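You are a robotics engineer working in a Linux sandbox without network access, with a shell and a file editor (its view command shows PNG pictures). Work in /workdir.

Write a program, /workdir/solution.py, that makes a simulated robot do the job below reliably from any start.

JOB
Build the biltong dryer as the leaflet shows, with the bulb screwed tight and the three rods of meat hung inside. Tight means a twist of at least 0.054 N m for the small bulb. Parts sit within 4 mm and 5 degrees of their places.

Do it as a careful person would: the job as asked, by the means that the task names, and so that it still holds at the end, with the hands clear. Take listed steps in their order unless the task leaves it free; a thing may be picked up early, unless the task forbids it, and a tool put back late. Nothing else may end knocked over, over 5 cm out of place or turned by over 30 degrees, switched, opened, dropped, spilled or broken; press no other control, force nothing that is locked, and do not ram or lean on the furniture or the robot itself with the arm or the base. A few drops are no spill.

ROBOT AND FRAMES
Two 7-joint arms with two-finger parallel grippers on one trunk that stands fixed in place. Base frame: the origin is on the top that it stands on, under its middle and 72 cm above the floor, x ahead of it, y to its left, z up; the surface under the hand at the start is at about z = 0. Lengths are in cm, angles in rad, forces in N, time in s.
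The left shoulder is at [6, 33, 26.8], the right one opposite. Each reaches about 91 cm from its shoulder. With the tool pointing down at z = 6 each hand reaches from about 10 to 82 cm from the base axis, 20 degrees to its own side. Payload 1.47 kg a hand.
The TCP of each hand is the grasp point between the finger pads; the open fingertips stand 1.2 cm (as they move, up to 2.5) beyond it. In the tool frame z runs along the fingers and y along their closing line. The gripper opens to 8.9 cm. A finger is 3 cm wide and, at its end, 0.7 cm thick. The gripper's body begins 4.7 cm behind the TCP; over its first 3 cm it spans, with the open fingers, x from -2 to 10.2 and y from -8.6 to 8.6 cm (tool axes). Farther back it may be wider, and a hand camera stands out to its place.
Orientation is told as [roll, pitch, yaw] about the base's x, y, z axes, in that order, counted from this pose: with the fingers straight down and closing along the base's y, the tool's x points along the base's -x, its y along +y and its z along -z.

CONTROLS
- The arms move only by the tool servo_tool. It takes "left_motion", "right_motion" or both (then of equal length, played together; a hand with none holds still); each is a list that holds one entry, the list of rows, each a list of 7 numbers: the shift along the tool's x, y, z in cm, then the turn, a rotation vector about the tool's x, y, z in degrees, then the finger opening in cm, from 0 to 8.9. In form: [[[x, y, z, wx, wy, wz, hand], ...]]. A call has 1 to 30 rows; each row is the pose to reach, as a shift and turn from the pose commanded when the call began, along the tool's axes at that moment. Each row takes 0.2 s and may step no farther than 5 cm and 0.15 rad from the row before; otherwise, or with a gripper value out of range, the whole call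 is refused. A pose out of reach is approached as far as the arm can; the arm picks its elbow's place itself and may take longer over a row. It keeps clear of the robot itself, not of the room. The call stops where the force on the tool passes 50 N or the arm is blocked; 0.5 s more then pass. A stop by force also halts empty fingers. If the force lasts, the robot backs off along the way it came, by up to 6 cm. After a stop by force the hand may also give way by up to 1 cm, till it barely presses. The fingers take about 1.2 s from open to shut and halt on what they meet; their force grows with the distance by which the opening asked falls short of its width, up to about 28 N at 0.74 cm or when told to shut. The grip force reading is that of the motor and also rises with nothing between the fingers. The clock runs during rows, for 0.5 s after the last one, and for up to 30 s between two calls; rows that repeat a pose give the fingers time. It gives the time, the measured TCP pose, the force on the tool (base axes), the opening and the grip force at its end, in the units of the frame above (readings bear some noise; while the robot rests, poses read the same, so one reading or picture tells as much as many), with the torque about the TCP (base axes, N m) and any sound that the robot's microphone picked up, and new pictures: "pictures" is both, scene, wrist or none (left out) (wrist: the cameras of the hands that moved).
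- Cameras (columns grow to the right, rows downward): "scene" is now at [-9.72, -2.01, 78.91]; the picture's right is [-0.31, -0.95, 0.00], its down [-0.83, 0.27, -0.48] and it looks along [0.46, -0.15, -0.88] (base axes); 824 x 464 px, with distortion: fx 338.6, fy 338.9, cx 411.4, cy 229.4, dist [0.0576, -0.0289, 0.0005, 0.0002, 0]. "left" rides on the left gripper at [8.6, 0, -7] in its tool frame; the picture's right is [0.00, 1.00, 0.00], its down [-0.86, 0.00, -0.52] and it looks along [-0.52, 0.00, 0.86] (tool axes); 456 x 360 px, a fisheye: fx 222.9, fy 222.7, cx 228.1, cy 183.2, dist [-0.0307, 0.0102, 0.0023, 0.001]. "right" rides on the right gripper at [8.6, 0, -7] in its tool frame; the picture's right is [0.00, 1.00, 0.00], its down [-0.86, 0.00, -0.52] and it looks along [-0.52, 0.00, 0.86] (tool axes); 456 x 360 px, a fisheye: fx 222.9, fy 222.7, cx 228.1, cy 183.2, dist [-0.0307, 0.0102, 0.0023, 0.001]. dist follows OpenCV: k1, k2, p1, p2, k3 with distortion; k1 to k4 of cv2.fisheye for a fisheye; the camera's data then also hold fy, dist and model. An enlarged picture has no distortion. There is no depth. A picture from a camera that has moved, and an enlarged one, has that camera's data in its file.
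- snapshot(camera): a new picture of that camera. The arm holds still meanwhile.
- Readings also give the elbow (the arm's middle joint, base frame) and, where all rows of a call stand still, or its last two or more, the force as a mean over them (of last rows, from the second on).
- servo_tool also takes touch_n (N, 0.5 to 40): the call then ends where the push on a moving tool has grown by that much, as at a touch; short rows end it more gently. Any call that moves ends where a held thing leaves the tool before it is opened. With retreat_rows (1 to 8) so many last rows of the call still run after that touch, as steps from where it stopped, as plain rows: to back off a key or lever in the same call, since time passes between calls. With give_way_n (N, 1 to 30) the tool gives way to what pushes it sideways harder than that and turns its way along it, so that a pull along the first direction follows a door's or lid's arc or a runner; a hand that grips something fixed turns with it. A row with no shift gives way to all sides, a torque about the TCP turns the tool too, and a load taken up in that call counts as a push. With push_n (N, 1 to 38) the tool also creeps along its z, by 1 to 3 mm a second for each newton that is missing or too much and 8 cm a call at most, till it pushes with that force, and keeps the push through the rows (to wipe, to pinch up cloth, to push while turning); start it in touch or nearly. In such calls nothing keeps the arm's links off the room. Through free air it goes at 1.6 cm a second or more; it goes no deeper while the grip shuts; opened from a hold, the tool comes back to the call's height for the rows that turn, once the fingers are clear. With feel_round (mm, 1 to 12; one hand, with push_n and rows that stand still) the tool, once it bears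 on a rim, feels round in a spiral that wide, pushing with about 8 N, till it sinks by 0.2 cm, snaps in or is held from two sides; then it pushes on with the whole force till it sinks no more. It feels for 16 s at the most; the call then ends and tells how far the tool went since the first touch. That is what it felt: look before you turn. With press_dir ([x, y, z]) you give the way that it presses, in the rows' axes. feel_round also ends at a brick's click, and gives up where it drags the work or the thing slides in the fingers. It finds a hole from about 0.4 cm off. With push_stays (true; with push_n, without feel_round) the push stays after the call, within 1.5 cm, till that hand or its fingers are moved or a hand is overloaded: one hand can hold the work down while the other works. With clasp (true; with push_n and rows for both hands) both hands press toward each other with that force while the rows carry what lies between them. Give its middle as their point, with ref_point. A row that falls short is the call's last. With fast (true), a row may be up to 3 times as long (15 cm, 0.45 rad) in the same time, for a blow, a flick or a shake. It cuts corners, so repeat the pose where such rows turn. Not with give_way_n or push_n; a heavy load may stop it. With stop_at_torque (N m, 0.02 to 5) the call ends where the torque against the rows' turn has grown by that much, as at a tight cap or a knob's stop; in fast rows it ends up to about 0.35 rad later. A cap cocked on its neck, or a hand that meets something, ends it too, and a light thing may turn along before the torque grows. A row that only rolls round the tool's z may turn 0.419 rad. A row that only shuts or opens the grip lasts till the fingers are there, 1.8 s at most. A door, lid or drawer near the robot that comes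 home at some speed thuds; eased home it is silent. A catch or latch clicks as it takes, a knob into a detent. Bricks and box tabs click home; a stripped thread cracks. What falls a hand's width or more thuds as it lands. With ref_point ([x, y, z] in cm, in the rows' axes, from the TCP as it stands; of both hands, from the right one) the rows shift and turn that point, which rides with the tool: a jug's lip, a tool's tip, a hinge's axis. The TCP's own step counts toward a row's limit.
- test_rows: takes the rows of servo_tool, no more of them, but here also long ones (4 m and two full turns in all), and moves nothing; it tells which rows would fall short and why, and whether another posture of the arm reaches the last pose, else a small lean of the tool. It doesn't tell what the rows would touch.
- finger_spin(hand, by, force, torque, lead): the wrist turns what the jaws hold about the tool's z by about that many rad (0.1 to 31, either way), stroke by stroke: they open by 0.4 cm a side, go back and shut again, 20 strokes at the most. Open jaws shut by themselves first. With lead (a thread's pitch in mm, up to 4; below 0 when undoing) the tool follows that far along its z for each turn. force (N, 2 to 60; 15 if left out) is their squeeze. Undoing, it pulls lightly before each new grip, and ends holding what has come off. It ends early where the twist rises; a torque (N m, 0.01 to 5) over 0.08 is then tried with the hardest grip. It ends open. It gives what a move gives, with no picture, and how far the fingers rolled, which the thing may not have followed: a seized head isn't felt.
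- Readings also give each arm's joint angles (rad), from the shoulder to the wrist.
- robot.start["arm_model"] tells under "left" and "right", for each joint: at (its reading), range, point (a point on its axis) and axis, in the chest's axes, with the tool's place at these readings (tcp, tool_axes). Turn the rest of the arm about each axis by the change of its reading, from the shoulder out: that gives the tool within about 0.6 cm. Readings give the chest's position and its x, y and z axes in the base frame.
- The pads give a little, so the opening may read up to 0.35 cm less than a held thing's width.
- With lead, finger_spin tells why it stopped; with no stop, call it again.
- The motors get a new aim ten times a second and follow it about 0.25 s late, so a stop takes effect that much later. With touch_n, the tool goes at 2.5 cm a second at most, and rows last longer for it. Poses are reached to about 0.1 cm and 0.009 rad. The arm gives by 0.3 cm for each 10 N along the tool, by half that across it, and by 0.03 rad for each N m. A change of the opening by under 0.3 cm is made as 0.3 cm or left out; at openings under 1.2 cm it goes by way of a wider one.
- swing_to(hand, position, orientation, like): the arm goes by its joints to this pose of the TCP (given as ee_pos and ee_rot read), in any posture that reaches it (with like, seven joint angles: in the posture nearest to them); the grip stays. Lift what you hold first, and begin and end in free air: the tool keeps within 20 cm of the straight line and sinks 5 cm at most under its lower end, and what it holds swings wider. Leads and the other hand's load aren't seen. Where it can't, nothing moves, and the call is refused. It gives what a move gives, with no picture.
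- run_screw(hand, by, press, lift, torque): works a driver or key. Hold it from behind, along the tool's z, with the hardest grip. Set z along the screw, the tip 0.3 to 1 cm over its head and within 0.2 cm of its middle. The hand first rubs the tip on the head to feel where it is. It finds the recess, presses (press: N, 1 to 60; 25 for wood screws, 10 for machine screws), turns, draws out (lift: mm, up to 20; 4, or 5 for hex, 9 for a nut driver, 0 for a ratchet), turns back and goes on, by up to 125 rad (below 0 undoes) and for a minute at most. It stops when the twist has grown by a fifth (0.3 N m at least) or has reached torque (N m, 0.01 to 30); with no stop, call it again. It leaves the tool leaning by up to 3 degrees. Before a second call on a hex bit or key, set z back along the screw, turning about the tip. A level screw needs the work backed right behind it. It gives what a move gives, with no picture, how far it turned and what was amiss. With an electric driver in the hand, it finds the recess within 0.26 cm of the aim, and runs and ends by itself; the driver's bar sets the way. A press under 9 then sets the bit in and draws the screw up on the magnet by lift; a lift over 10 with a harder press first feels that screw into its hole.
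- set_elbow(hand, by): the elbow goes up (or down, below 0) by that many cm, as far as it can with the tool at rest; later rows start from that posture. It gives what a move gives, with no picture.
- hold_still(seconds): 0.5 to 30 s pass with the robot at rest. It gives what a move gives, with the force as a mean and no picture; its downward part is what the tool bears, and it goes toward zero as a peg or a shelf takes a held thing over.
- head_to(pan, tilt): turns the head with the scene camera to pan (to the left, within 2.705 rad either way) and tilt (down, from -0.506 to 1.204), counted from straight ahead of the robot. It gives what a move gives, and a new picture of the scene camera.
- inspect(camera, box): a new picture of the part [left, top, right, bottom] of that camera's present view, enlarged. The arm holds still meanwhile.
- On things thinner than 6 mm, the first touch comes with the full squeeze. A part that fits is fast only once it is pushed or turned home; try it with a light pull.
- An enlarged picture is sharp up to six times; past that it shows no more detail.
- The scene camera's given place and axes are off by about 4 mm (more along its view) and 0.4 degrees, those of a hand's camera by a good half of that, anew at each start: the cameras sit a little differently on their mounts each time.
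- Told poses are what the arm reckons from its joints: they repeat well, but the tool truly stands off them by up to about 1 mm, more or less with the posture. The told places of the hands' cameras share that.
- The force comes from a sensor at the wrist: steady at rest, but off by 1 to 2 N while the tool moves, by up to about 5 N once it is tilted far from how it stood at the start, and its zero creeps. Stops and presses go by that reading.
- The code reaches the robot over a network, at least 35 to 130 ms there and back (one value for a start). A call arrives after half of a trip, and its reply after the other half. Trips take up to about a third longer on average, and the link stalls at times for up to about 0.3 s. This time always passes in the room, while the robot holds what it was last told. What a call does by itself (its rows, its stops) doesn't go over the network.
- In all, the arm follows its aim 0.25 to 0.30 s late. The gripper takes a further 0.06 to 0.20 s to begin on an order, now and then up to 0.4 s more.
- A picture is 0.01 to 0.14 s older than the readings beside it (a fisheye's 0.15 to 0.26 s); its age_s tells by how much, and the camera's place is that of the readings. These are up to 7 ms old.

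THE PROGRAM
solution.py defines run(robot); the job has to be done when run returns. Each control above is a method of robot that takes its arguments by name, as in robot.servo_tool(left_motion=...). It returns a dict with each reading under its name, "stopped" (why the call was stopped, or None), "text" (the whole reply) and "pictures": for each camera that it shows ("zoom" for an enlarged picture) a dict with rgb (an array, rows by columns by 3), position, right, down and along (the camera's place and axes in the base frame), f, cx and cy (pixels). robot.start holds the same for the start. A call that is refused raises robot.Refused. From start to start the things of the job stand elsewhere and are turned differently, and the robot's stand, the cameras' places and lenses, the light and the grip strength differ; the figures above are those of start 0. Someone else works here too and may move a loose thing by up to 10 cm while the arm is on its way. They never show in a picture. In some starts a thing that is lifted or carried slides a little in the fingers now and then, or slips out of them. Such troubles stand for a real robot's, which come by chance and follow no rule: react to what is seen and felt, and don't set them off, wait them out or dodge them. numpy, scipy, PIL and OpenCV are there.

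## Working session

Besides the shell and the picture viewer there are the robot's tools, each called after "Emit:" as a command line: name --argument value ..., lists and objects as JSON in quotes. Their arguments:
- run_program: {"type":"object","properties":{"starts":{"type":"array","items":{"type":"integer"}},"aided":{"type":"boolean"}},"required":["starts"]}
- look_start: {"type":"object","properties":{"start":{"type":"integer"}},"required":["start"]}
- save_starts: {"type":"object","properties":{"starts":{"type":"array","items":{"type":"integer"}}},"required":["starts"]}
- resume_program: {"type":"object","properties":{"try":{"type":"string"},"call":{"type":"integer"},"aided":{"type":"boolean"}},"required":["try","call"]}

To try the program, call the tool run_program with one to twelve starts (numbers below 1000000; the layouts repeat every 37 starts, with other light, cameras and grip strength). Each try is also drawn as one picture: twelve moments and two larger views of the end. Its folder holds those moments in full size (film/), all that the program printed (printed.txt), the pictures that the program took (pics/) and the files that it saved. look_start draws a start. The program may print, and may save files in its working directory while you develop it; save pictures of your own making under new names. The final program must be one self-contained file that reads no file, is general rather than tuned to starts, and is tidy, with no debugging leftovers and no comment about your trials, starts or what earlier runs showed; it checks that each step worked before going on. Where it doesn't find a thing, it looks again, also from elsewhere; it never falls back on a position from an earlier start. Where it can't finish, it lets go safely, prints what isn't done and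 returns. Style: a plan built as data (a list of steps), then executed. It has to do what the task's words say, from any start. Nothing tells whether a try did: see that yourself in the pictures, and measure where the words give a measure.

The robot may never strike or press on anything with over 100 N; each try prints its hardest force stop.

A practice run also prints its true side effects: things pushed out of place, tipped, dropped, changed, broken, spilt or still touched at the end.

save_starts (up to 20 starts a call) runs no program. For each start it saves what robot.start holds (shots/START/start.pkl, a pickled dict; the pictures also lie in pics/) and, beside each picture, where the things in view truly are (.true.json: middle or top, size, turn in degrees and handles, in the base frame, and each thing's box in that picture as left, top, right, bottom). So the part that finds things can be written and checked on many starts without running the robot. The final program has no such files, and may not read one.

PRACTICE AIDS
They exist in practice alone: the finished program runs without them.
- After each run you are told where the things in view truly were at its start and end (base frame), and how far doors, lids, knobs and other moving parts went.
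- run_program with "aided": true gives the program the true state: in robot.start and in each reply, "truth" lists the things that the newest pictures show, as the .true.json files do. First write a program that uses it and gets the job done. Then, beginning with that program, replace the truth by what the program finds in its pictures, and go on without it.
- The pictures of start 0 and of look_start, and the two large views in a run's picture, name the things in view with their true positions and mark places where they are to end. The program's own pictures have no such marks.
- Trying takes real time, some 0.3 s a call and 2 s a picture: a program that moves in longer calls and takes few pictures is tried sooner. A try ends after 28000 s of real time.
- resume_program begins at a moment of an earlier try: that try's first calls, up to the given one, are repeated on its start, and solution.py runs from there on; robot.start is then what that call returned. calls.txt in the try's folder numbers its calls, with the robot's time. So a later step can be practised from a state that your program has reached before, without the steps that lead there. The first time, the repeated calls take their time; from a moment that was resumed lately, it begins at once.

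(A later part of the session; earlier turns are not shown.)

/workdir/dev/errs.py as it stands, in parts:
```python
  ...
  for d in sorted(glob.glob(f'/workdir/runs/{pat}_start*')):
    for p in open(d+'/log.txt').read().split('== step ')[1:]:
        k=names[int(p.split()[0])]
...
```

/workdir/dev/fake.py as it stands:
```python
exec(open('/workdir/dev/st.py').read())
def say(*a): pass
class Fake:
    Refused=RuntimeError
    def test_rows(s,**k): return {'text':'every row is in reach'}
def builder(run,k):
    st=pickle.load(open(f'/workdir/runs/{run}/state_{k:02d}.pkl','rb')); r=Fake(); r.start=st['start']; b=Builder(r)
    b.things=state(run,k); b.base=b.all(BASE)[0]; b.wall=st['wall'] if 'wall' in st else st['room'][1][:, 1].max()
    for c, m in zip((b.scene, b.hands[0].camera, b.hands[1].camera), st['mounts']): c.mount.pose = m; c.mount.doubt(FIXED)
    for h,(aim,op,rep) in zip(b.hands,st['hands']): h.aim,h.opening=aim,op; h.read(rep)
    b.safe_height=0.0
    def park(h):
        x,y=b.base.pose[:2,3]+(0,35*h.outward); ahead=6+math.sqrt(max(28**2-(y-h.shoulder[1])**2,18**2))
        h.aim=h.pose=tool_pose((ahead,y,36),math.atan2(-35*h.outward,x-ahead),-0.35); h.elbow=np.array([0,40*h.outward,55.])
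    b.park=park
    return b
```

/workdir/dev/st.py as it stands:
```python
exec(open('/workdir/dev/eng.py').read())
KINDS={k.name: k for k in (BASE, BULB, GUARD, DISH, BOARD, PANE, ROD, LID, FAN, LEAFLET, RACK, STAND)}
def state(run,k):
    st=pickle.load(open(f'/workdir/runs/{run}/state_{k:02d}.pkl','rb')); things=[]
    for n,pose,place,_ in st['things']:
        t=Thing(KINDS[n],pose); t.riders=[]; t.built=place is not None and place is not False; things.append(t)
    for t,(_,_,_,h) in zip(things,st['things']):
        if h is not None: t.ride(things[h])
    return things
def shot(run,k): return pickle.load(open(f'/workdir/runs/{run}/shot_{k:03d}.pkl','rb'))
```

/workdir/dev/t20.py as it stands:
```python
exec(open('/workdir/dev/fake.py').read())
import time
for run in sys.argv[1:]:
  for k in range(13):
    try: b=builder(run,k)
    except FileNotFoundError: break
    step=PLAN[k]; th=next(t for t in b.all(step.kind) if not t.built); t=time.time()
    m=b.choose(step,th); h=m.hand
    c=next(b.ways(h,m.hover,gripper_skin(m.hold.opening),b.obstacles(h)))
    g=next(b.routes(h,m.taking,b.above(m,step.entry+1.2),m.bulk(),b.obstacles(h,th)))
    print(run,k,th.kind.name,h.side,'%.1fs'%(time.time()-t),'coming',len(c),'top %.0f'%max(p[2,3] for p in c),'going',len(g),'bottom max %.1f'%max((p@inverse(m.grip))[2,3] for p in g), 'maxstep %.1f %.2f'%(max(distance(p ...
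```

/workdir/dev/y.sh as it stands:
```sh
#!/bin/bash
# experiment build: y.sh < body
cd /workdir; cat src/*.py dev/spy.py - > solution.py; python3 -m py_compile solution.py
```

```bash
cd /workdir && ls runs | tail -30; ls runs/031_start*/ | head -5; python3 dev/t20.py $(ls runs | grep ^031 | head -1) 2>&1 | tail -16; dev/y.sh < dev/body_drop2.py && echo built; rm -rf dev/src_034; cp -r src dev/src_034
```

```text
031_start16
031_start18
031_start19
031_start24
031_start25
031_start36
031_start4
031_start55
031_start6
031_start9
032_start0
032_start1
032_start10
032_start2
032_start3
032_start5
032_start7
032_start8
033_start0
033_start1
033_start10
033_start11
033_start12
033_start15
033_start18
033_start2
033_start3
033_start5
033_start7
033_start8
runs/031_start13/:
calls.txt
film
film.png
log.txt
031_start13 0 bulb left 0.7s coming 39 top 36 going 26 bottom max 6.7 maxstep 3.9 0.03
031_start13 1 guard left 2.6s coming 12 top 17 going 14 bottom max 9.8 maxstep 3.4 0.04
031_start13 2 dish left 0.6s coming 23 top 17 going 26 bottom max 6.6 maxstep 3.9 0.00
031_start13 3 dish left 0.5s coming 29 top 14 going 37 bottom max 11.0 maxstep 3.8 0.07
031_start13 4 end board left 0.7s coming 22 top 23 going 31 bottom max 16.6 maxstep 3.8 0.08
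031_start13 5 end board left 0.5s coming 22 top 24 going 25 bottom max 16.6 maxstep 3.8 0.12
031_start13 6 pane left 0.4s coming 19 top 24 going 22 bottom max 18.6 maxstep 3.8 0.00
031_start13 7 pane left 0.2s coming 18 top 25 going 23 bottom max 18.6 maxstep 3.7 0.00
031_start13 8 rod right 0.5s coming 31 top 36 going 21 bottom max 17.6 maxstep 3.7 0.00
031_start13 9 rod right 0.5s coming 31 top 25 going 35 bottom max 19.9 maxstep 3.2 0.13
031_start13 10 rod right 0.6s coming 21 top 25 going 23 bottom max 17.6 maxstep 3.9 0.00
031_start13 11 lid right 1.5s coming 38 top 25 going 38 bottom max 18.6 maxstep 3.6 0.13
031_start13 12 fan left 4.5s coming 15 top 36 going 30 bottom max 20.5 maxstep 3.8 0.07
built
```

Emit:
run_program --starts '[0,7,8,11,5,3,2,12]' --aided true

```text
start 0: the program ran to its end; ended at 931 s after 451 calls; force stops 0; side effects: dry dish was dropped, not set down; dry fan was dropped, not set down; dry lid was dropped, not set down; dry dish was dropped, not set down; picture: runs/034_start0/film.png
truly, at the start (base frame, cm): dryer base middle [31.0, -13.5, 2.2], turned -90.0 degrees; bulb guard middle [14.9, 19.5, 3.3], turned 173.0 degrees; drip dish middle [19.7, 35.7, 1.7], turned -165.0 degrees; end board middle [48.1, 23.0, 8.1], turned 180.0 degrees; window pane middle [39.5, 23.0, 7.4], turned -90.0 degrees; drip dish middle [32.5, 38.8, 1.8], turned 174.0 degrees; end board middle [52.7, 23.0, 8.1], turned 180.0 degrees; window pane middle [43.7, 23.0, 7.4], turned -90.0 degrees; rod of biltong middle [44.6, -51.1, 8.6], turned -88.0 degrees; rod of biltong middle [48.8, -51.0, 8.6], turned -88.0 degrees; rod of biltong middle [53.0, -50.8, 8.6], turned -88.0 degrees; dryer lid middle [23.8, -55.3, 2.3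], turned -5.0 degrees; round fan middle [25.5, 16.0, 2.2], turned -90.0 degrees; small bulb middle [34.1, 19.0, 3.3], turned -90.0 degrees; biltong dryer leaflet middle [53.3, -14.1, 13.3], turned -89.0 degrees; panel rack middle [38.5, 23.0, 1.6], turned -90.0 degrees
truly, at the end (base frame, cm): 
SLIP guard (23.79 3.35 7.60 y0.0 t0.3) 132.2
set the guard over the bulb: the guard slipped from the fingers
FOUND guard (18.00 11.09 2.24 y-6.2 t84.2) [([13.5, 11.6, 2.6], 90)] shot 25 call 81
RECOVERED 1
SLIP dish (28.87 19.69 14.23 y-102.6 t9.2) 265.9
set the left dish in its pocket: the dish slipped from the fingers
FOUND dish (26.65 26.27 0.36 y-81.0 t2.1) [([26.9, 26.1, 2.0], 0), ([32.5, 38.8, 1.8], 6)] shot 48 call 149
set the left dish in its pocket: the dish was not where it had been
FOUND dish (30.27 25.37 0.47 y-80.8 t8.3) [([29.8, 25.1, 2.0], 0), ([32.5, 38.8, 1.8], 6)] shot 57 call 176
RECOVERED 2
SLIP dish (36.78 26.26 18.36 y57.7 t4.0) 484.7
set the right dish in its pocket: the dish slipped from the fingers
FOUND dish (29.97 28.89 0.45 y-30.8 t1.7) [([31.2, -6.6, 2.3], 0), ([29.8, 28.9, 2.0], 180)] shot 77 call 237
set the right dish in its pocket: the dish lies upside down
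RECOVERED 3
SLIP lid (34.43 -41.75 20.66 y121.5 t0.3) 772.2
put on the lid: the lid slipped from the fingers
FOUND lid (30.37 -48.97 0.69 y103.3 t0.6) [([30.3, -48.9, 2.3], 0)] shot 129 call 389
RECOVERED 11
SLIP fan (30.29 3.78 22.79 y-20.1 t1.5) 902.5
set the fan in the collar: the fan slipped from the fingers
FOUND fan (47.07 10.25 3.28 y-21.2 t94.7) [([25.5, 16.0, 2.2], 0)] shot 149 call 451
GIVE UP 12 neither hand can take the fan to its place

start 7: the program ran to its end; ended at 909 s after 431 calls; force stops 0; side effects: dry dish was dropped, not set down; dry lid was dropped, not set down; dry fan was dropped, not set down; picture: runs/034_start7/film.png
truly, at the start (base frame, cm): dryer base middle [26.0, -13.5, 2.2], turned -90.0 degrees; bulb guard middle [22.1, 15.4, 4.0], turned -73.0 degrees; drip dish middle [22.0, 39.6, 1.7], turned 104.0 degrees; end board middle [43.1, 23.0, 8.1], turned 180.0 degrees; window pane middle [34.5, 23.0, 7.4], turned -90.0 degrees; drip dish middle [22.3, 25.0, 2.0], turned -90.0 degrees; end board middle [47.7, 23.0, 8.1], turned 180.0 degrees; window pane middle [38.7, 23.0, 7.4], turned -90.0 degrees; rod of biltong middle [47.5, -52.3, 8.6], turned -96.0 degrees; rod of biltong middle [51.7, -52.8, 8.6], turned -96.0 degrees; rod of biltong middle [55.9, -53.2, 8.6], turned -96.0 degrees; dryer lid middle [26.2, -54.7, 2.3], turned -25.0 degrees; round fan middle [5.7, 14.7, 1.5], turned -95.0 degrees; small bulb middle [29.1, 19.0, 3.3], turned -90.0 degrees; biltong dryer leaflet middle [47.8, -13.7, 13.3], turned -91.0 degrees; panel rack middle [33.5, 23.0, 1.6], turned -90.0 degrees
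truly, at the end (base frame, cm): dryer base middle [26.0, -13.5, 2.2], turned -90.0 degrees; bulb guard middle [26.2, -13.5, 5.7], turned -86.0 degrees; drip dish middle [29.3, 25.5, 2.0], turned -173.0 degrees; end board middle [26.2, -25.0, 8.4], turned 90.0 degrees; window pane middle [34.5, 23.0, 7.4], turned -90.0 degrees; drip dish middle [26.2, -6.7, 2.3], turned 90.0 degrees; end board middle [26.2, -2.0, 8.4], turned -90.0 degrees; window pane middle [38.7, 23.0, 7.4], turned -90.0 degrees; rod of biltong middle [47.5, -52.3, 8.6], turned -96.0 degrees; rod of biltong middle [51.7, -52.8, 8.6], turned -96.0 degrees; rod of biltong middle [55.9, -53.2, 8.6], turned -96.0 degrees; dryer lid middle [26.2, -13.5, 16.6], turned 90.0 degrees; round fan middle [26.3, -13.6, 18.3], turned 128.0 degrees; small bulb middle [29.1, 19.0, 3.3], turned -90.0 degrees; panel rack middle [33.5, 23.0, 1.6], turned -90.0 degrees; rod stand middle [42.6, -51.8, 7.1], turned -96.0 degrees
SLIP guard (26.04 3.35 7.71 y-6.4 t0.2) 130.8
set the guard over the bulb: the guard slipped from the fingers
FOUND guard (23.56 12.16 0.59 y-0.0 t0.5) [([23.5, 12.2, 4.0], 0)] shot 25 call 81
RECOVERED 1
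SLIP dish (19.32 15.57 6.86 y0.0 t0.2) 259.9
set the left dish in its pocket: the dish slipped from the fingers
FOUND dish (19.39 19.12 0.64 y0.9 t2.9) [([22.0, 39.6, 1.7], 6), ([19.4, 19.0, 2.0], 0)] shot 48 call 144
RECOVERED 2
SLIP dish (32.56 23.61 20.53 y-73.7 t20.0) 389.6
set the right dish in its pocket: the dish slipped from the fingers
FOUND dish (29.40 25.54 0.53 y-83.2 t1.0) [([29.3, 25.6, 2.0], 180), ([26.2, -6.7, 2.3], 0)] shot 68 call 202
set the right dish in its pocket: the dish lies upside down
GIVE UP 3 neither hand can take the dish to its place
SLIP end board (47.60 23.01 12.48 y0.0 t0.2) 538.4
stand the left end board in its slot: the end board slipped from the fingers
SLIP lid (27.98 -38.06 20.05 y108.1 t0.3) 616.7
put on the lid: the lid slipped from the fingers
FOUND lid (28.30 -43.62 0.74 y92.8 t0.5) [([28.3, -43.6, 2.3], 0)] shot 107 call 319
RECOVERED 11
SLIP fan (15.05 -3.69 22.55 y9.2 t0.2) 743.1
set the fan in the collar: the fan slipped from the fingers
FOUND fan (18.59 3.43 0.03 y15.0 t3.6) [([18.1, 3.3, 1.5], 0)] shot 127 call 377
set the fan in the collar: the fan was not where it had been
FOUND fan (18.08 3.20 0.16 y15.0 t2.0) [([18.1, 3.3, 1.5], 0)] shot 135 call 401
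RECOVERED 12

start 8: the program ran to its end; ended at 1834 s after 1121 calls; force stops 1, the hardest at 50 N; side effects: none; picture: runs/034_start8/film.png
truly, at the start (base frame, cm): dryer base middle [31.0, -13.5, 2.2], turned -90.0 degrees; bulb guard middle [33.2, 14.0, 4.0], turned -93.0 degrees; drip dish middle [20.1, 37.5, 1.7], turned 54.0 degrees; end board middle [48.4, 24.4, 8.1], turned 177.0 degrees; window pane middle [39.8, 24.7, 7.4], turned -93.0 degrees; drip dish middle [31.4, 34.8, 2.0], turned 29.0 degrees; end board middle [53.0, 24.2, 8.1], turned 177.0 degrees; window pane middle [44.0, 24.6, 7.4], turned -93.0 degrees; rod of biltong middle [42.9, -53.4, 8.6], turned -99.0 degrees; rod of biltong middle [47.1, -54.1, 8.6], turned -99.0 degrees; rod of biltong middle [51.2, -54.7, 8.6], turned -99.0 degrees; dryer lid middle [29.9, -51.3, 2.3], turned -99.0 degrees; round fan middle [25.5, 18.4, 2.2], turned -93.0 degrees; small bulb middle [34.3, 21.0, 3.3], turned -93.0 degrees; biltong dryer leaflet middle [52.9, -13.0, 13.3], turned -88.0 degrees; panel rack middle [38.8, 24.8, 1.6], turned -93.0 degrees
truly, at the end (base frame, cm): dryer base middle [31.0, -13.5, 2.2], turned -90.0 degrees; bulb guard middle [28.9, 4.7, 2.6], turned 148.0 degrees; drip dish middle [31.1, -6.7, 2.3], turned 90.0 degrees; end board middle [31.2, -25.0, 8.4], turned 90.0 degrees; window pane middle [39.8, 24.8, 7.4], turned -92.0 degrees; drip dish middle [31.3, -20.3, 2.3], turned -90.0 degrees; end board middle [31.2, -2.0, 8.4], turned -90.0 degrees; window pane middle [44.1, 24.6, 7.4], turned -92.0 degrees; rod of biltong middle [43.0, -53.4, 8.6], turned -99.0 degrees; rod of biltong middle [47.1, -54.1, 8.6], turned -99.0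 degrees; rod of biltong middle [51.3, -54.8, 8.6], turned -99.0 degrees; dryer lid middle [31.2, -13.6, 16.6], turned -90.0 degrees; round fan middle [31.3, -13.6, 18.3], turned -98.0 degrees; small bulb middle [29.0, 12.4, 2.0], turned 33.0 degrees; rod stand middle [38.1, -52.6, 7.1], turned -99.0 degrees; panel rack middle [38.9, 24.8, 1.6], turned -92.0 degrees
SLIP guard (29.94 7.06 7.71 y-13.7 t0.3) 132.9
set the guard over the bulb: the guard slipped from the fingers
FOUND guard (27.07 3.97 2.38 y-10.6 t86.3) [([28.4, 6.7, 2.6], 90)] shot 25 call 81
set the guard over the bulb: the guard does not go in
set the guard over the bulb: the guard does not go in
set the guard over the bulb: the guard does not go in
set the guard over the bulb: the guard was not where it had been
FOUND guard (28.33 3.45 2.97 y-11.2 t91.6) [([29.8, 6.4, 2.6], 90)] shot 190 call 596
set the guard over the bulb: the guard was not where it had been
NOT FOUND guard (28.56 3.55 2.40 y-10.2 t89.1) [([29.8, 6.4, 2.6], 90)] shot 220 call 699
GIVE UP 1 the guard is nowhere to be seen
SLIP dish (31.72 14.09 14.18 y-11.0 t2.0) 1009.3
set the left dish in its pocket: the dish slipped from the fingers
FOUND dish (29.38 25.21 0.55 y-35.7 t1.8) [([29.6, 24.8, 2.0], 0), ([31.4, 34.8, 2.0], 0)] shot 230 call 733
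RECOVERED 2
SLIP dish (36.71 18.72 18.55 y-32.9 t0.5) 1144.4
set the right dish in its pocket: the dish slipped from the fingers
FOUND dish (30.38 22.19 2.01 y-57.0 t11.3) [([31.1, -6.7, 2.3], 0), ([30.2, 22.1, 2.9], 15)] shot 250 call 795
RECOVERED 3
SLIP lid (36.88 -31.05 20.06 y-4.2 t0.3) 1365.7
put on the lid: the lid slipped from the fingers
FOUND lid (35.32 -40.27 1.63 y-9.6 t3.7) [([35.3, -40.4, 3.2], 4)] shot 292 call 907
RECOVERED 11
set the fan in the collar: the fan was not where it had been
FOUND fan (30.66 20.71 0.74 y-0.0 t12.9) [([30.3, 20.3, 2.2], 0)] shot 311 call 960
SLIP fan (34.64 6.35 22.83 y7.0 t0.1) 1555.0
set the fan in the collar: the fan slipped from the fingers
FOUND fan (34.74 9.41 3.33 y12.8 t167.4) [([34.8, 9.7, 1.9], 13)] shot 321 call 995
set the fan in the collar: the fan was not where it had been
FOUND fan (34.12 9.54 0.51 y-90.0 t9.5) [([34.7, 9.7, 1.9], 13)] shot 353 call 1092
RECOVERED 12

start 11: the program ran to its end; ended at 1159 s after 612 calls; force stops 0; side effects: none; picture: runs/034_start11/film.png
truly, at the start (base frame, cm): dryer base middle [31.0, -13.5, 2.2], turned -90.0 degrees; bulb guard middle [32.6, 4.6, 3.3], turned 174.0 degrees; drip dish middle [24.3, 34.7, 2.0], turned -54.0 degrees; end board middle [48.1, 23.0, 8.1], turned 180.0 degrees; window pane middle [39.5, 23.0, 7.4], turned -90.0 degrees; drip dish middle [26.8, 20.3, 2.0], turned -172.0 degrees; end board middle [52.7, 23.0, 8.1], turned 180.0 degrees; window pane middle [43.7, 23.0, 7.4], turned -90.0 degrees; rod of biltong middle [43.5, -50.0, 8.6], turned -90.0 degrees; rod of biltong middle [47.7, -50.0, 8.6], turned -90.0 degrees; rod of biltong middle [51.9, -50.0, 8.6], turned -90.0 degrees; dryer lid middle [26.3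, -56.5, 2.3], turned 133.0 degrees; round fan middle [6.9, 22.4, 1.5], turned 86.0 degrees; small bulb middle [34.1, 19.0, 3.3], turned -90.0 degrees; biltong dryer leaflet middle [53.5, -13.5, 13.3], turned -90.0 degrees; panel rack middle [38.5, 23.0, 1.6], turned -90.0 degrees
truly, at the end (base frame, cm): dryer base middle [31.0, -13.5, 2.2], turned -90.0 degrees; bulb guard middle [31.1, -13.6, 5.7], turned 32.0 degrees; drip dish middle [31.1, -6.8, 2.3], turned -91.0 degrees; end board middle [31.2, -25.0, 8.4], turned 90.0 degrees; window pane middle [39.5, 23.0, 7.4], turned -90.0 degrees; drip dish middle [29.3, 9.0, 3.5], turned 104.0 degrees; end board middle [31.2, -2.0, 8.4], turned -90.0 degrees; window pane middle [43.7, 23.0, 7.4], turned -90.0 degrees; rod of biltong middle [43.5, -50.0, 8.6], turned -90.0 degrees; rod of biltong middle [47.7, -50.0, 8.6], turned -90.0 degrees; rod of biltong middle [51.9, -50.0, 8.6], turned -90.0 degrees; dryer lid middle [31.3, -13.5, 16.6], turned -90.0 degrees; round fan middle [31.3, -13.6, 18.3], turned -100.0 degrees; small bulb middle [34.1, 19.0, 3.3], turned -90.0 degrees; rod stand middle [38.5, -50.0, 7.1], turned -90.0 degrees; panel rack middle [38.5, 23.0, 1.6], turned -90.0 degrees
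SLIP guard (29.40 -3.19 9.09 y-10.8 t0.2) 128.3
set the guard over the bulb: the guard slipped from the fingers
FOUND guard (20.56 0.81 2.29 y-7.9 t88.9) [([21.0, 4.2, 2.6], 90)] shot 25 call 82
RECOVERED 1
SLIP dish (28.60 23.13 10.84 y-64.6 t19.6) 256.6
set the left dish in its pocket: the dish slipped from the fingers
FOUND dish (28.50 30.55 0.38 y-20.5 t0.4) [([28.3, 30.4, 2.0], 0), ([26.8, 20.3, 2.0], 0)] shot 48 call 151
set the left dish in its pocket: the dish was not where it had been
FOUND dish (32.57 31.37 0.63 y-21.3 t1.8) [([32.4, 31.3, 2.0], 0), ([26.8, 20.3, 2.0], 0)] shot 57 call 179
RECOVERED 2
SLIP dish (34.23 -0.89 12.55 y-138.2 t0.4) 461.6
set the right dish in its pocket: the dish slipped from the fingers
FOUND dish (27.30 8.74 2.49 y-75.2 t61.7) [([31.1, -6.8, 2.3], 0), ([29.5, 9.0, 3.5], 89)] shot 77 call 238
set the right dish in its pocket: the dish was not where it had been
FOUND dish (27.21 8.71 2.59 y-74.5 t61.8) [([31.1, -6.8, 2.3], 0), ([29.4, 9.0, 3.5], 89)] shot 86 call 290
set the right dish in its pocket: the dish was not where it had been
NOT FOUND dish (27.62 8.92 2.90 y-74.4 t56.2) [([31.1, -6.8, 2.3], 0), ([29.3, 9.0, 3.5], 89)] shot 117 call 406
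GIVE UP 3 the dish is nowhere to be seen
SLIP lid (34.08 -34.47 20.01 y100.6 t0.3) 883.1
put on the lid: the lid slipped from the fingers
FOUND lid (32.06 -38.62 7.19 y74.7 t33.9) [([31.2, -38.4, 8.6], 34)] shot 152 call 500
RECOVERED 11
SLIP fan (17.28 -0.56 22.42 y17.3 t0.9) 1022.9
set the fan in the collar: the fan slipped from the fingers
FOUND fan (23.25 7.51 3.23 y17.0 t166.1) [([23.1, 7.9, 2.0], 169)] shot 172 call 564
RECOVERED 12

start 5: the program ran to its end; ended at 989 s after 484 calls; force stops 0; side effects: dry lid was dropped, not set down; dry fan was dropped, not set down; dry dish was dropped, not set down; picture: runs/034_start5/film.png
truly, at the start (base frame, cm): dryer base middle [31.0, -8.5, 2.2], turned -90.0 degrees; bulb guard middle [33.3, 17.0, 4.0], turned -90.0 degrees; drip dish middle [24.6, 43.0, 1.9], turned -56.0 degrees; end board middle [48.1, 28.0, 8.1], turned 180.0 degrees; window pane middle [39.5, 28.0, 7.4], turned -90.0 degrees; drip dish middle [17.0, 22.7, 1.3], turned -11.0 degrees; end board middle [52.7, 28.0, 8.1], turned 180.0 degrees; window pane middle [43.7, 28.0, 7.4], turned -90.0 degrees; rod of biltong middle [45.9, -50.5, 8.6], turned -104.0 degrees; rod of biltong middle [49.9, -51.6, 8.6], turned -104.0 degrees; rod of biltong middle [54.0, -52.6, 8.6], turned -104.0 degrees; dryer lid middle [34.2, -51.1, 2.3], turned -99.0 degrees; round fan middle [34.7, 36.1, 2.2], turned -88.0 degrees; small bulb middle [34.1, 24.0, 3.3], turned -90.0 degrees; biltong dryer leaflet middle [53.5, -8.5, 13.3], turned -90.0 degrees; panel rack middle [38.5, 28.0, 1.6], turned -90.0 degrees
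truly, at the end (base frame, cm): dryer base middle [31.0, -8.5, 2.2], turned -90.0 degrees; bulb guard middle [21.9, 8.1, 2.6], turned -103.0 degrees; drip dish middle [31.2, -1.7, 2.3], turned -90.0 degrees; end board middle [31.2, -20.0, 8.4], turned 90.0 degrees; window pane middle [39.5, 28.0, 7.4], turned -90.0 degrees; drip dish middle [31.2, -15.2, 2.3], turned -90.0 degrees; end board middle [31.2, 3.0, 8.4], turned -90.0 degrees; window pane middle [43.7, 28.0, 7.4], turned -90.0 degrees; rod of biltong middle [45.9, -50.5, 8.6], turned -104.0 degrees; rod of biltong middle [50.0, -51.6, 8.6], turned -104.0 degrees; rod of biltong middle [54.0, -52.6, 8.6], turned -104.0 degrees; dryer lid middle [31.2, -8.5, 16.6], turned -90.0 degrees; round fan middle [24.9, 12.6, 3.0], turned -66.0 degrees; small bulb middle [33.9, 24.5, 3.7], turned -79.0 degrees; rod stand middle [41.1, -49.3, 7.1], turned -104.0 degrees; panel rack middle [38.5, 28.0, 1.6], turned -90.0 degrees
SLIP guard (30.42 2.24 9.66 y-22.2 t0.4) 131.4
set the guard over the bulb: the guard slipped from the fingers
NOT FOUND guard (30.42 2.24 0.00 y-22.2 t0.0) [([22.6, 8.5, 2.5], 90)] shot 25 call 79
NOT FOUND guard (30.42 2.24 0.00 y-22.2 t0.0) [([22.6, 8.5, 2.5], 90)] shot 48 call 149
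GIVE UP 1 the guard is nowhere to be seen
SLIP dish (23.37 27.06 14.65 y16.9 t3.8) 333.0
set the left dish in its pocket: the dish slipped from the fingers
FOUND dish (27.43 31.03 0.48 y9.6 t3.6) [([27.3, 30.8, 2.0], 0), ([17.0, 22.7, 1.3], 0)] shot 58 call 183
RECOVERED 2
SLIP dish (28.32 2.64 14.11 y32.9 t6.7) 461.7
set the right dish in its pocket: the dish slipped from the fingers
FOUND dish (29.85 17.91 0.39 y90.1 t1.6) [([31.2, -1.7, 2.3], 0), ([29.9, 17.8, 2.0], 180)] shot 78 call 241
set the right dish in its pocket: the dish lies upside down
RECOVERED 3
SLIP lid (39.70 -25.68 20.06 y-3.8 t0.3) 747.1
put on the lid: the lid slipped from the fingers
FOUND lid (37.22 -35.34 0.75 y7.8 t0.2) [([37.1, -35.3, 2.3], 0)] shot 127 call 392
RECOVERED 11
set the fan in the collar: the fan was not where it had been
FOUND fan (28.90 36.47 0.52 y0.0 t1.6) [([29.1, 36.4, 2.2], 0)] shot 147 call 452
SLIP fan (38.64 14.57 22.77 y-33.8 t0.4) 962.7
set the fan in the collar: the fan slipped from the fingers
FOUND fan (46.89 9.96 2.54 y-35.7 t86.3) [([24.9, 12.6, 3.0], 132)] shot 157 call 484
GIVE UP 12 neither hand can take the fan to its place

start 3: the program ran to its end; ended at 958 s after 485 calls; force stops 0; side effects: none; picture: runs/034_start3/film.png
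truly, at the start (base frame, cm): dryer base middle [31.0, -13.5, 2.2], turned -90.0 degrees; bulb guard middle [11.3, 20.9, 3.3], turned -50.0 degrees; drip dish middle [23.9, 37.5, 1.9], turned 76.0 degrees; end board middle [48.1, 23.0, 8.1], turned 180.0 degrees; window pane middle [39.5, 23.0, 7.4], turned -90.0 degrees; drip dish middle [27.3, 25.0, 2.0], turned -90.0 degrees; end board middle [52.7, 23.0, 8.1], turned 180.0 degrees; window pane middle [43.7, 23.0, 7.4], turned -90.0 degrees; rod of biltong middle [42.3, -54.1, 8.6], turned -81.0 degrees; rod of biltong middle [46.5, -53.5, 8.6], turned -81.0 degrees; rod of biltong middle [50.6, -52.8, 8.6], turned -81.0 degrees; dryer lid middle [29.3, -56.2, 2.3], turned -81.0 degrees; round fan middle [25.5, 16.0, 2.2], turned -90.0 degrees; small bulb middle [34.1, 19.0, 3.3], turned -90.0 degrees; biltong dryer leaflet middle [54.0, -15.0, 13.3], turned -87.0 degrees; panel rack middle [38.5, 23.0, 1.6], turned -90.0 degrees
truly, at the end (base frame, cm): dryer base middle [31.1, -13.5, 2.2], turned -90.0 degrees; bulb guard middle [31.2, -13.5, 5.7], turned -30.0 degrees; drip dish middle [40.9, 22.3, 14.8], turned 0.0 degrees; end board middle [31.1, -25.0, 8.4], turned 90.0 degrees; window pane middle [39.4, 23.0, 7.4], turned -90.0 degrees; drip dish middle [31.1, -6.8, 2.3], turned -90.0 degrees; end board middle [31.2, -2.0, 8.4], turned -90.0 degrees; window pane middle [43.9, 23.0, 7.4], turned -90.0 degrees; rod of biltong middle [42.4, -54.1, 8.6], turned -81.0 degrees; rod of biltong middle [46.5, -53.5, 8.6], turned -81.0 degrees; rod of biltong middle [50.6, -52.8, 8.6], turned -81.0 degrees; dryer lid middle [31.2, -13.6, 16.6], turned 90.0 degrees; round fan middle [31.1, -13.6, 18.3],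 turned -156.0 degrees; small bulb middle [34.2, 19.0, 3.3], turned -86.0 degrees; rod stand middle [37.4, -54.9, 7.1], turned -81.0 degrees; panel rack middle [38.5, 23.0, 1.6], turned -90.0 degrees
set the guard over the bulb: the guard was not where it had been
FOUND guard (9.50 14.83 -0.22 y-0.0 t0.5) [([9.5, 14.7, 3.3], 0)] shot 23 call 70
SLIP guard (20.23 -3.46 8.44 y9.0 t0.3) 164.6
set the guard over the bulb: the guard slipped from the fingers
FOUND guard (15.71 2.62 -0.29 y15.0 t0.2) [([15.8, 2.5, 3.3], 0)] shot 33 call 103
RECOVERED 1
SLIP dish (27.58 12.78 8.70 y0.5 t0.7) 288.0
set the left dish in its pocket: the dish slipped from the fingers
FOUND dish (28.81 15.04 3.26 y14.3 t34.7) [([23.9, 37.5, 1.9], 10), ([29.6, 15.1, 4.4], 35)] shot 56 call 169
RECOVERED 2
SLIP dish (41.47 16.14 18.53 y-100.3 t4.6) 420.2
set the right dish in its pocket: the dish slipped from the fingers
NOT FOUND dish (41.47 16.14 0.00 y-100.3 t0.0) [([39.4, 22.3, 15.4], 0), ([31.1, -6.8, 2.3], 0)] shot 76 call 227
NOT FOUND dish (41.47 16.14 0.00 y-100.3 t0.0) [([39.4, 22.3, 15.4], 0), ([31.1, -6.8, 2.3], 0)] shot 99 call 297
GIVE UP 3 the dish is nowhere to be seen
SLIP end board (31.15 -1.96 3.65 y90.3 t0.1) 655.6
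stand the left end board in its slot: the end board slipped from the fingers
FOUND end board (30.96 -1.88 0.85 y89.9 t0.8) [([31.1, -25.0, 8.4], 0), ([31.2, -2.0, 8.4], 0)] shot 124 call 360
SLIP lid (38.23 -35.87 19.96 y90.8 t0.3) 738.1
put on the lid: the lid slipped from the fingers
FOUND lid (40.34 -43.15 11.14 y88.0 t53.4) [([38.8, -43.1, 12.3], 55)] shot 137 call 395
RECOVERED 11
SLIP fan (30.81 0.50 22.57 y-33.5 t1.5) 863.0
set the fan in the collar: the fan slipped from the fingers
FOUND fan (35.46 5.74 1.42 y-36.9 t58.4) [([35.8, 6.9, 2.4], 58)] shot 157 call 457
RECOVERED 12

start 2: the program ran to its end; ended at 872 s after 418 calls; force stops 0; side effects: dry dish was dropped, not set down; dry guard was dropped, not set down; dry lid was dropped, not set down; dry fan was dropped, not set down; picture: runs/034_start2/film.png
truly, at the start (base frame, cm): dryer base middle [26.0, -8.5, 2.2], turned -90.0 degrees; bulb guard middle [56.9, 26.6, 3.3], turned 130.0 degrees; drip dish middle [22.3, 25.5, 2.0], turned 164.0 degrees; end board middle [43.1, 28.0, 8.1], turned 180.0 degrees; window pane middle [34.5, 28.0, 7.4], turned -90.0 degrees; drip dish middle [25.6, 48.0, 1.3], turned 72.0 degrees; end board middle [47.7, 28.0, 8.1], turned 180.0 degrees; window pane middle [38.7, 28.0, 7.4], turned -90.0 degrees; rod of biltong middle [37.4, -47.9, 8.6], turned -98.0 degrees; rod of biltong middle [41.6, -48.4, 8.6], turned -98.0 degrees; rod of biltong middle [45.7, -49.0, 8.6], turned -98.0 degrees; dryer lid middle [24.3, -46.0, 2.3], turned -98.0 degrees; round fan middle [4.4, 21.6, 1.5], turned -60.0 degrees; small bulb middle [29.1, 24.0, 3.3], turned -90.0 degrees; biltong dryer leaflet middle [48.5, -8.5, 13.3], turned -90.0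 degrees; panel rack middle [33.5, 28.0, 1.6], turned -90.0 degrees
truly, at the end (base frame, cm): dryer base middle [26.0, -8.5, 2.2], turned -90.0 degrees; bulb guard middle [42.6, 17.7, 5.6], turned -25.0 degrees; drip dish middle [26.2, -15.4, 2.3], turned -90.0 degrees; end board middle [26.2, -20.0, 8.4], turned 90.0 degrees; window pane middle [34.5, 28.0, 7.4], turned -90.0 degrees; drip dish middle [26.2, -1.7, 2.3], turned -90.0 degrees; end board middle [26.2, 3.0, 8.4], turned -90.0 degrees; window pane middle [38.6, 28.0, 7.4], turned -90.0 degrees; rod of biltong middle [37.5, -47.9, 8.6], turned -98.0 degrees; rod of biltong middle [41.6, -48.5, 8.6], turned -98.0 degrees; rod of biltong middle [45.8, -49.0, 8.6], turned -98.0 degrees; dryer lid middle [26.2, -8.5, 16.6], turned -90.0 degrees; round fan middle [26.2, -8.4, 18.3], turned 97.0 degrees; small bulb middle [29.1, 24.0, 3.3], turned -90.0 degrees; rod stand middle [32.5, -47.2, 7.1], turned -98.0 degrees; panel rack middle [33.5, 28.0, 1.6], turned -90.0 degrees
SLIP guard (35.74 14.26 20.05 y-26.6 t0.1) 121.7
set the guard over the bulb: the guard slipped from the fingers
FOUND guard (43.14 18.24 2.26 y-28.1 t2.8) [([42.6, 17.8, 5.6], 90)] shot 25 call 77
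GIVE UP 1 neither hand can take the guard to its place
SLIP dish (26.77 35.73 14.54 y-12.8 t0.2) 194.4
set the left dish in its pocket: the dish slipped from the fingers
FOUND dish (26.09 41.93 0.57 y-16.2 t3.6) [([22.3, 25.5, 2.0], 0), ([25.9, 41.7, 2.0], 0)] shot 35 call 110
RECOVERED 2
set the right dish in its pocket: the dish was not where it had been
FOUND dish (22.34 25.78 0.79 y74.0 t2.8) [([22.3, 25.5, 2.0], 0), ([26.2, -1.8, 2.3], 0)] shot 54 call 162
SLIP dish (28.90 1.93 14.09 y152.8 t9.1) 369.2
set the right dish in its pocket: the dish slipped from the fingers
FOUND dish (27.99 8.32 1.34 y144.7 t17.1) [([28.1, 8.5, 2.7], 17), ([26.2, -1.8, 2.3], 0)] shot 64 call 196
RECOVERED 3
SLIP lid (32.96 -27.75 20.04 y-3.7 t0.5) 595.4
put on the lid: the lid slipped from the fingers
FOUND lid (28.36 -36.66 0.83 y-14.2 t0.2) [([28.4, -36.8, 2.3], 0)] shot 106 call 308
RECOVERED 11
SLIP fan (10.62 4.45 22.40 y22.5 t2.2) 733.9
set the fan in the collar: the fan slipped from the fingers
FOUND fan (6.68 4.25 3.08 y15.9 t178.4) [([4.4, 21.6, 1.5], 0)] shot 126 call 369
RECOVERED 12

start 12: the program ran to its end; ended at 450 s after 229 calls; force stops 0; side effects: none; picture: runs/034_start12/film.png
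truly, at the start (base frame, cm): dryer base middle [26.1, -8.5, 2.2], turned -90.0 degrees; bulb guard middle [28.7, 17.5, 4.0], turned -91.0 degrees; drip dish middle [26.8, 45.5, 1.7], turned 175.0 degrees; end board middle [43.6, 28.3, 8.1], turned 179.0 degrees; window pane middle [35.0, 28.5, 7.4], turned -91.0 degrees; drip dish middle [22.8, 30.6, 2.0], turned -91.0 degrees; end board middle [48.2, 28.3, 8.1], turned 179.0 degrees; window pane middle [39.2, 28.4, 7.4], turned -91.0 degrees; rod of biltong middle [36.1, -48.5, 8.6], turned -87.0 degrees; rod of biltong middle [40.3, -48.3, 8.6], turned -87.0 degrees; rod of biltong middle [44.5, -48.1, 8.6], turned -87.0 degrees; dryer lid middle [15.1, -53.7, 2.3], turned 157.0 degrees; round fan middle [16.4, 21.6, 1.9], turned -157.0 degrees; small bulb middle [29.6, 24.5, 3.3], turned -91.0 degrees; biltong dryer leaflet middle [49.9, -8.4, 13.3], turned -89.0 degrees; panel rack middle [34.0, 28.5, 1.6], turned -91.0 degrees
truly, at the end (base frame, cm): dryer base middle [26.0, -8.5, 2.2], turned -90.0 degrees; bulb guard middle [30.7, 15.7, 4.0], turned -74.0 degrees; drip dish middle [26.8, 45.5, 1.7], turned 175.0 degrees; end board middle [26.2, -20.0, 8.4], turned 90.0 degrees; window pane middle [35.0, 28.5, 7.4], turned -91.0 degrees; drip dish middle [26.2, -1.6, 2.3], turned -90.0 degrees; end board middle [42.4, 19.3, 9.8], turned 177.0 degrees; window pane middle [39.1, 28.4, 7.4], turned -91.0 degrees; rod of biltong middle [36.1, -48.5, 8.6], turned -87.0 degrees; rod of biltong middle [40.3, -48.3, 8.6], turned -87.0 degrees; rod of biltong middle [44.5, -48.1, 8.6], turned -87.0 degrees; dryer lid middle [15.1, -53.7, 2.3], turned 157.0 degrees; round fan middle [16.4, 21.6, 1.9], turned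 -157.0 degrees; small bulb middle [29.6, 24.5, 3.3], turned -91.0 degrees; rod stand middle [31.1, -48.7, 7.1], turned -87.0 degrees; panel rack middle [34.0, 28.5, 1.6], turned -91.0 degrees
SLIP dish (25.07 12.58 10.65 y-0.1 t0.3) 128.9
set the left dish in its pocket: the dish slipped from the fingers
FOUND dish (26.62 17.84 3.98 y-12.2 t52.9) [([26.8, 45.5, 1.7], 5), ([25.5, 18.0, 5.0], 53)] shot 25 call 76
RECOVERED 2
SLIP end board (42.29 15.53 18.63 y34.2 t0.1) 302.1
stand the left end board in its slot: the end board slipped from the fingers
NOT FOUND end board (42.29 15.53 0.00 y34.2 t0.0) [([26.2, -20.0, 8.4], 0), ([42.4, 19.3, 9.8], 30)] shot 57 call 164
NOT FOUND end board (42.29 15.53 0.00 y34.2 t0.0) [([26.2, -20.0, 8.4], 0), ([42.4, 19.3, 9.8], 30)] shot 79 call 229
GIVE UP 5 the end board is nowhere to be seen
```

```bash
cd /workdir; for r in 018 021 024 028 029 031; do for d in runs/${r}_*; do grep -H "SLIP" $d/log.txt 2>/dev/null | sed 's#runs/##; s#/log.txt##'; done; done; echo; for r in 018 021 024 028 029 031; do echo $r $(ls -d runs/${r}_* | wc -l); done
```

```text
021_start4:SLIP dish (27.00 35.25 15.54 y50.3 t0.7) 0.087, -0.593, -0.515, 2.126, 0.035, 1.698, 1.143]
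021_start6:SLIP dish (26.82 9.42 12.65 y88.2 t0.1)  [-0.108, -0.592, -0.646, 2.068, -0.049, 1.768, 0.981]
024_start13:SLIP dish (25.24 25.74 4.68 y-0.5 t0.3) 273.3
024_start19:SLIP guard (33.35 13.15 10.56 y-0.3 t0.2) 240.2
024_start19:SLIP dish (21.90 -1.44 12.09 y-135.8 t10.4) 353.6
024_start24:SLIP lid (25.34 -48.10 14.03 y-5.9 t3.0) 739.0
031_start16:SLIP dish (30.45 46.03 15.68 y17.9 t2.3) 374.7
031_start16:SLIP pane (43.76 28.14 14.88 y0.0 t1.0) 626.5
031_start16:SLIP fan (19.58 -1.91 19.91 y20.3 t0.8) 1104.2
031_start18:SLIP dish (25.43 60.49 10.66 y63.5 t6.1) 385.6
031_start4:SLIP lid (32.76 -24.75 18.86 y-20.9 t0.1) 807.2
031_start6:SLIP lid (21.63 -61.28 14.18 y-31.9 t0.4) 827.6
031_start6:SLIP fan (26.51 36.10 14.28 y0.3 t0.5) 901.4
031_start9:SLIP end board (48.99 39.37 15.70 y-0.1 t0.2) 434.9
031_start9:SLIP end board (53.72 39.32 15.91 y-0.3 t0.6) 489.9

018 4
021 12
024 12
028 12
029 12
031 12
```

```bash
cd /workdir && cat dev/t45.py; grep -n "cand fan\|FOUND fan" runs/034_start0/log.txt | tail -30; grep -n "cand fan\|FOUND fan" runs/034_start5/log.txt | tail -30
```

```text
exec(open('/workdir/dev/st.py').read())
ims=[]
for run,n in [a.split(':') for a in sys.argv[2:]]:
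    s=shot(run,int(n)); im=s['data']['rgb'][...,::-1].copy(); im=cv2.resize(im,None,fx=456/im.shape[1],fy=456/im.shape[1])
    cv2.putText(im,run+' '+n,(4,14),0,.45,(0,255,255)); ims.append(im)
sheet(ims,int(sys.argv[1]))
22:   cand fan 0.35 0.47 (25.52 15.39 0.39 y0.0 t11.6)
23:   cand fan 0.10 0.31 (32.47 40.28 0.09 y-0.0 t7.7)
24:   cand fan 0.10 0.30 (19.95 37.69 0.41 y-0.0 t7.1)
348:   cand fan 0.24 0.25 (28.15 5.36 0.34 y-0.0 t10.7)
349:   cand fan 0.37 0.52 (47.07 10.25 3.28 y-81.2 t94.7)
350:   cand fan 0.37 0.47 (44.86 10.01 3.31 y-67.8 t100.0)
351:   cand fan 0.36 0.48 (45.77 4.08 2.30 y96.5 t87.5)
352:   cand fan 0.27 0.40 (27.34 6.38 2.65 y-53.3 t73.6)
353:   cand fan 0.26 0.42 (43.94 9.59 3.91 y-60.5 t104.4)
354:   cand fan 0.26 0.51 (28.09 5.76 3.11 y33.4 t176.8)
355:   cand fan 0.26 0.55 (28.15 5.67 2.80 y-33.9 t174.4)
356:   cand fan 0.26 0.39 (35.90 18.82 1.00 y154.7 t32.8)
357:   cand fan 0.26 0.33 (36.14 19.39 1.52 y-164.6 t39.8)
358:   cand fan 0.26 0.35 (27.30 6.36 2.73 y-57.7 t77.2)
359:   cand fan 0.25 0.39 (34.26 18.89 -0.10 y-103.5 t2.7)
360:   cand fan 0.25 0.29 (28.20 6.86 0.60 y-102.8 t18.4)
361:   cand fan 0.25 0.44 (28.21 5.88 2.99 y91.1 t163.9)
362:   cand fan 0.25 0.39 (36.25 18.73 1.10 y162.7 t39.9)
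363:   cand fan 0.25 0.27 (28.48 5.67 0.38 y111.6 t4.7)
364:   cand fan 0.24 0.42 (27.97 5.87 3.53 y95.0 t162.0)
365:   cand fan 0.23 0.36 (35.76 20.73 1.22 y-130.3 t52.3)
366:   cand fan 0.23 0.38 (28.01 4.85 1.85 y80.1 t63.1)
367:   cand fan 0.22 0.43 (28.06 10.67 3.81 y-87.9 t110.8)
368:   cand fan 0.22 0.27 (28.20 6.85 0.60 y-78.6 t18.8)
369:   cand fan 0.22 0.29 (27.58 6.70 1.50 y-67.7 t35.3)
370:   cand fan 0.22 0.40 (27.88 5.66 3.53 y69.0 t150.0)
371:   cand fan 0.21 0.25 (27.22 6.87 1.07 y-35.6 t33.9)
372:   cand fan 0.21 0.39 (28.30 10.84 3.32 y-78.1 t115.5)
373:FOUND fan (47.07 10.25 3.28 y-21.2 t94.7) [([25.5, 16.0, 2.2], 0)] shot 149 call 451
340:   cand fan 0.22 0.35 (28.26 41.48 3.71 y-86.5 t113.4)
341:FOUND fan (28.90 36.47 0.52 y0.0 t1.6) [([29.1, 36.4, 2.2], 0)] shot 147 call 452
352:   cand fan 0.25 0.35 (24.77 11.74 0.77 y-0.1 t13.5)
353:   cand fan 0.19 0.32 (27.50 -0.72 2.45 y-0.7 t4.9)
354:   cand fan 0.14 0.43 (21.36 8.34 0.40 y0.0 t1.7)
355:   cand fan 0.38 0.31 (47.14 15.92 3.05 y-80.3 t96.7)
356:   cand fan 0.37 0.40 (45.76 15.63 2.62 y-79.2 t94.6)
357:   cand fan 0.35 0.49 (46.89 9.96 2.54 y99.3 t86.3)
358:   cand fan 0.30 0.39 (24.78 11.70 2.65 y79.0 t78.5)
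359:   cand fan 0.29 0.34 (24.99 11.58 0.91 y103.3 t18.8)
360:   cand fan 0.28 0.33 (24.99 11.66 0.84 y127.9 t18.2)
361:   cand fan 0.28 0.35 (25.09 11.29 1.12 y110.9 t31.8)
362:   cand fan 0.28 0.40 (45.92 15.90 3.14 y-70.6 t100.4)
363:   cand fan 0.28 0.31 (24.65 13.49 2.79 y-101.1 t76.7)
364:   cand fan 0.27 0.33 (24.90 11.90 0.72 y120.0 t7.4)
365:   cand fan 0.27 0.53 (24.78 12.68 3.78 y-93.5 t104.2)
366:   cand fan 0.26 0.41 (25.09 12.73 4.11 y-134.0 t153.5)
367:   cand fan 0.26 0.34 (25.14 11.10 1.32 y97.5 t38.4)
368:   cand fan 0.26 0.33 (25.12 11.14 2.22 y85.4 t47.3)
369:   cand fan 0.25 0.36 (24.89 11.58 2.67 y88.4 t66.7)
370:   cand fan 0.25 0.39 (25.13 12.65 4.04 y-133.0 t154.6)
371:   cand fan 0.25 0.33 (24.97 13.46 2.28 y-97.1 t64.7)
372:   cand fan 0.24 0.42 (25.13 12.72 4.11 y-124.3 t155.2)
373:   cand fan 0.22 0.52 (25.05 13.54 3.94 y-103.7 t129.2)
374:   cand fan 0.22 0.28 (41.67 -3.16 4.21 y-12.7 t111.8)
375:   cand fan 0.22 0.41 (25.23 12.62 4.27 y-87.0 t157.1)
376:   cand fan 0.21 0.43 (24.56 12.69 4.05 y-97.4 t105.3)
377:   cand fan 0.20 0.41 (25.12 12.73 4.14 y-120.6 t152.6)
378:   cand fan 0.19 0.53 (25.05 13.54 3.93 y-103.6 t129.0)
379:FOUND fan (46.89 9.96 2.54 y-35.7 t86.3) [([24.9, 12.6, 3.0], 132)] shot 157 call 484
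```

```bash
cd /workdir && python3 dev/t45.py 3 034_start0:145 034_start0:146 034_start0:147 034_start0:148 034_start0:149 034_start5:155 034_start5:156 034_start5:154 034_start5:23
```

```text
(no output)
```

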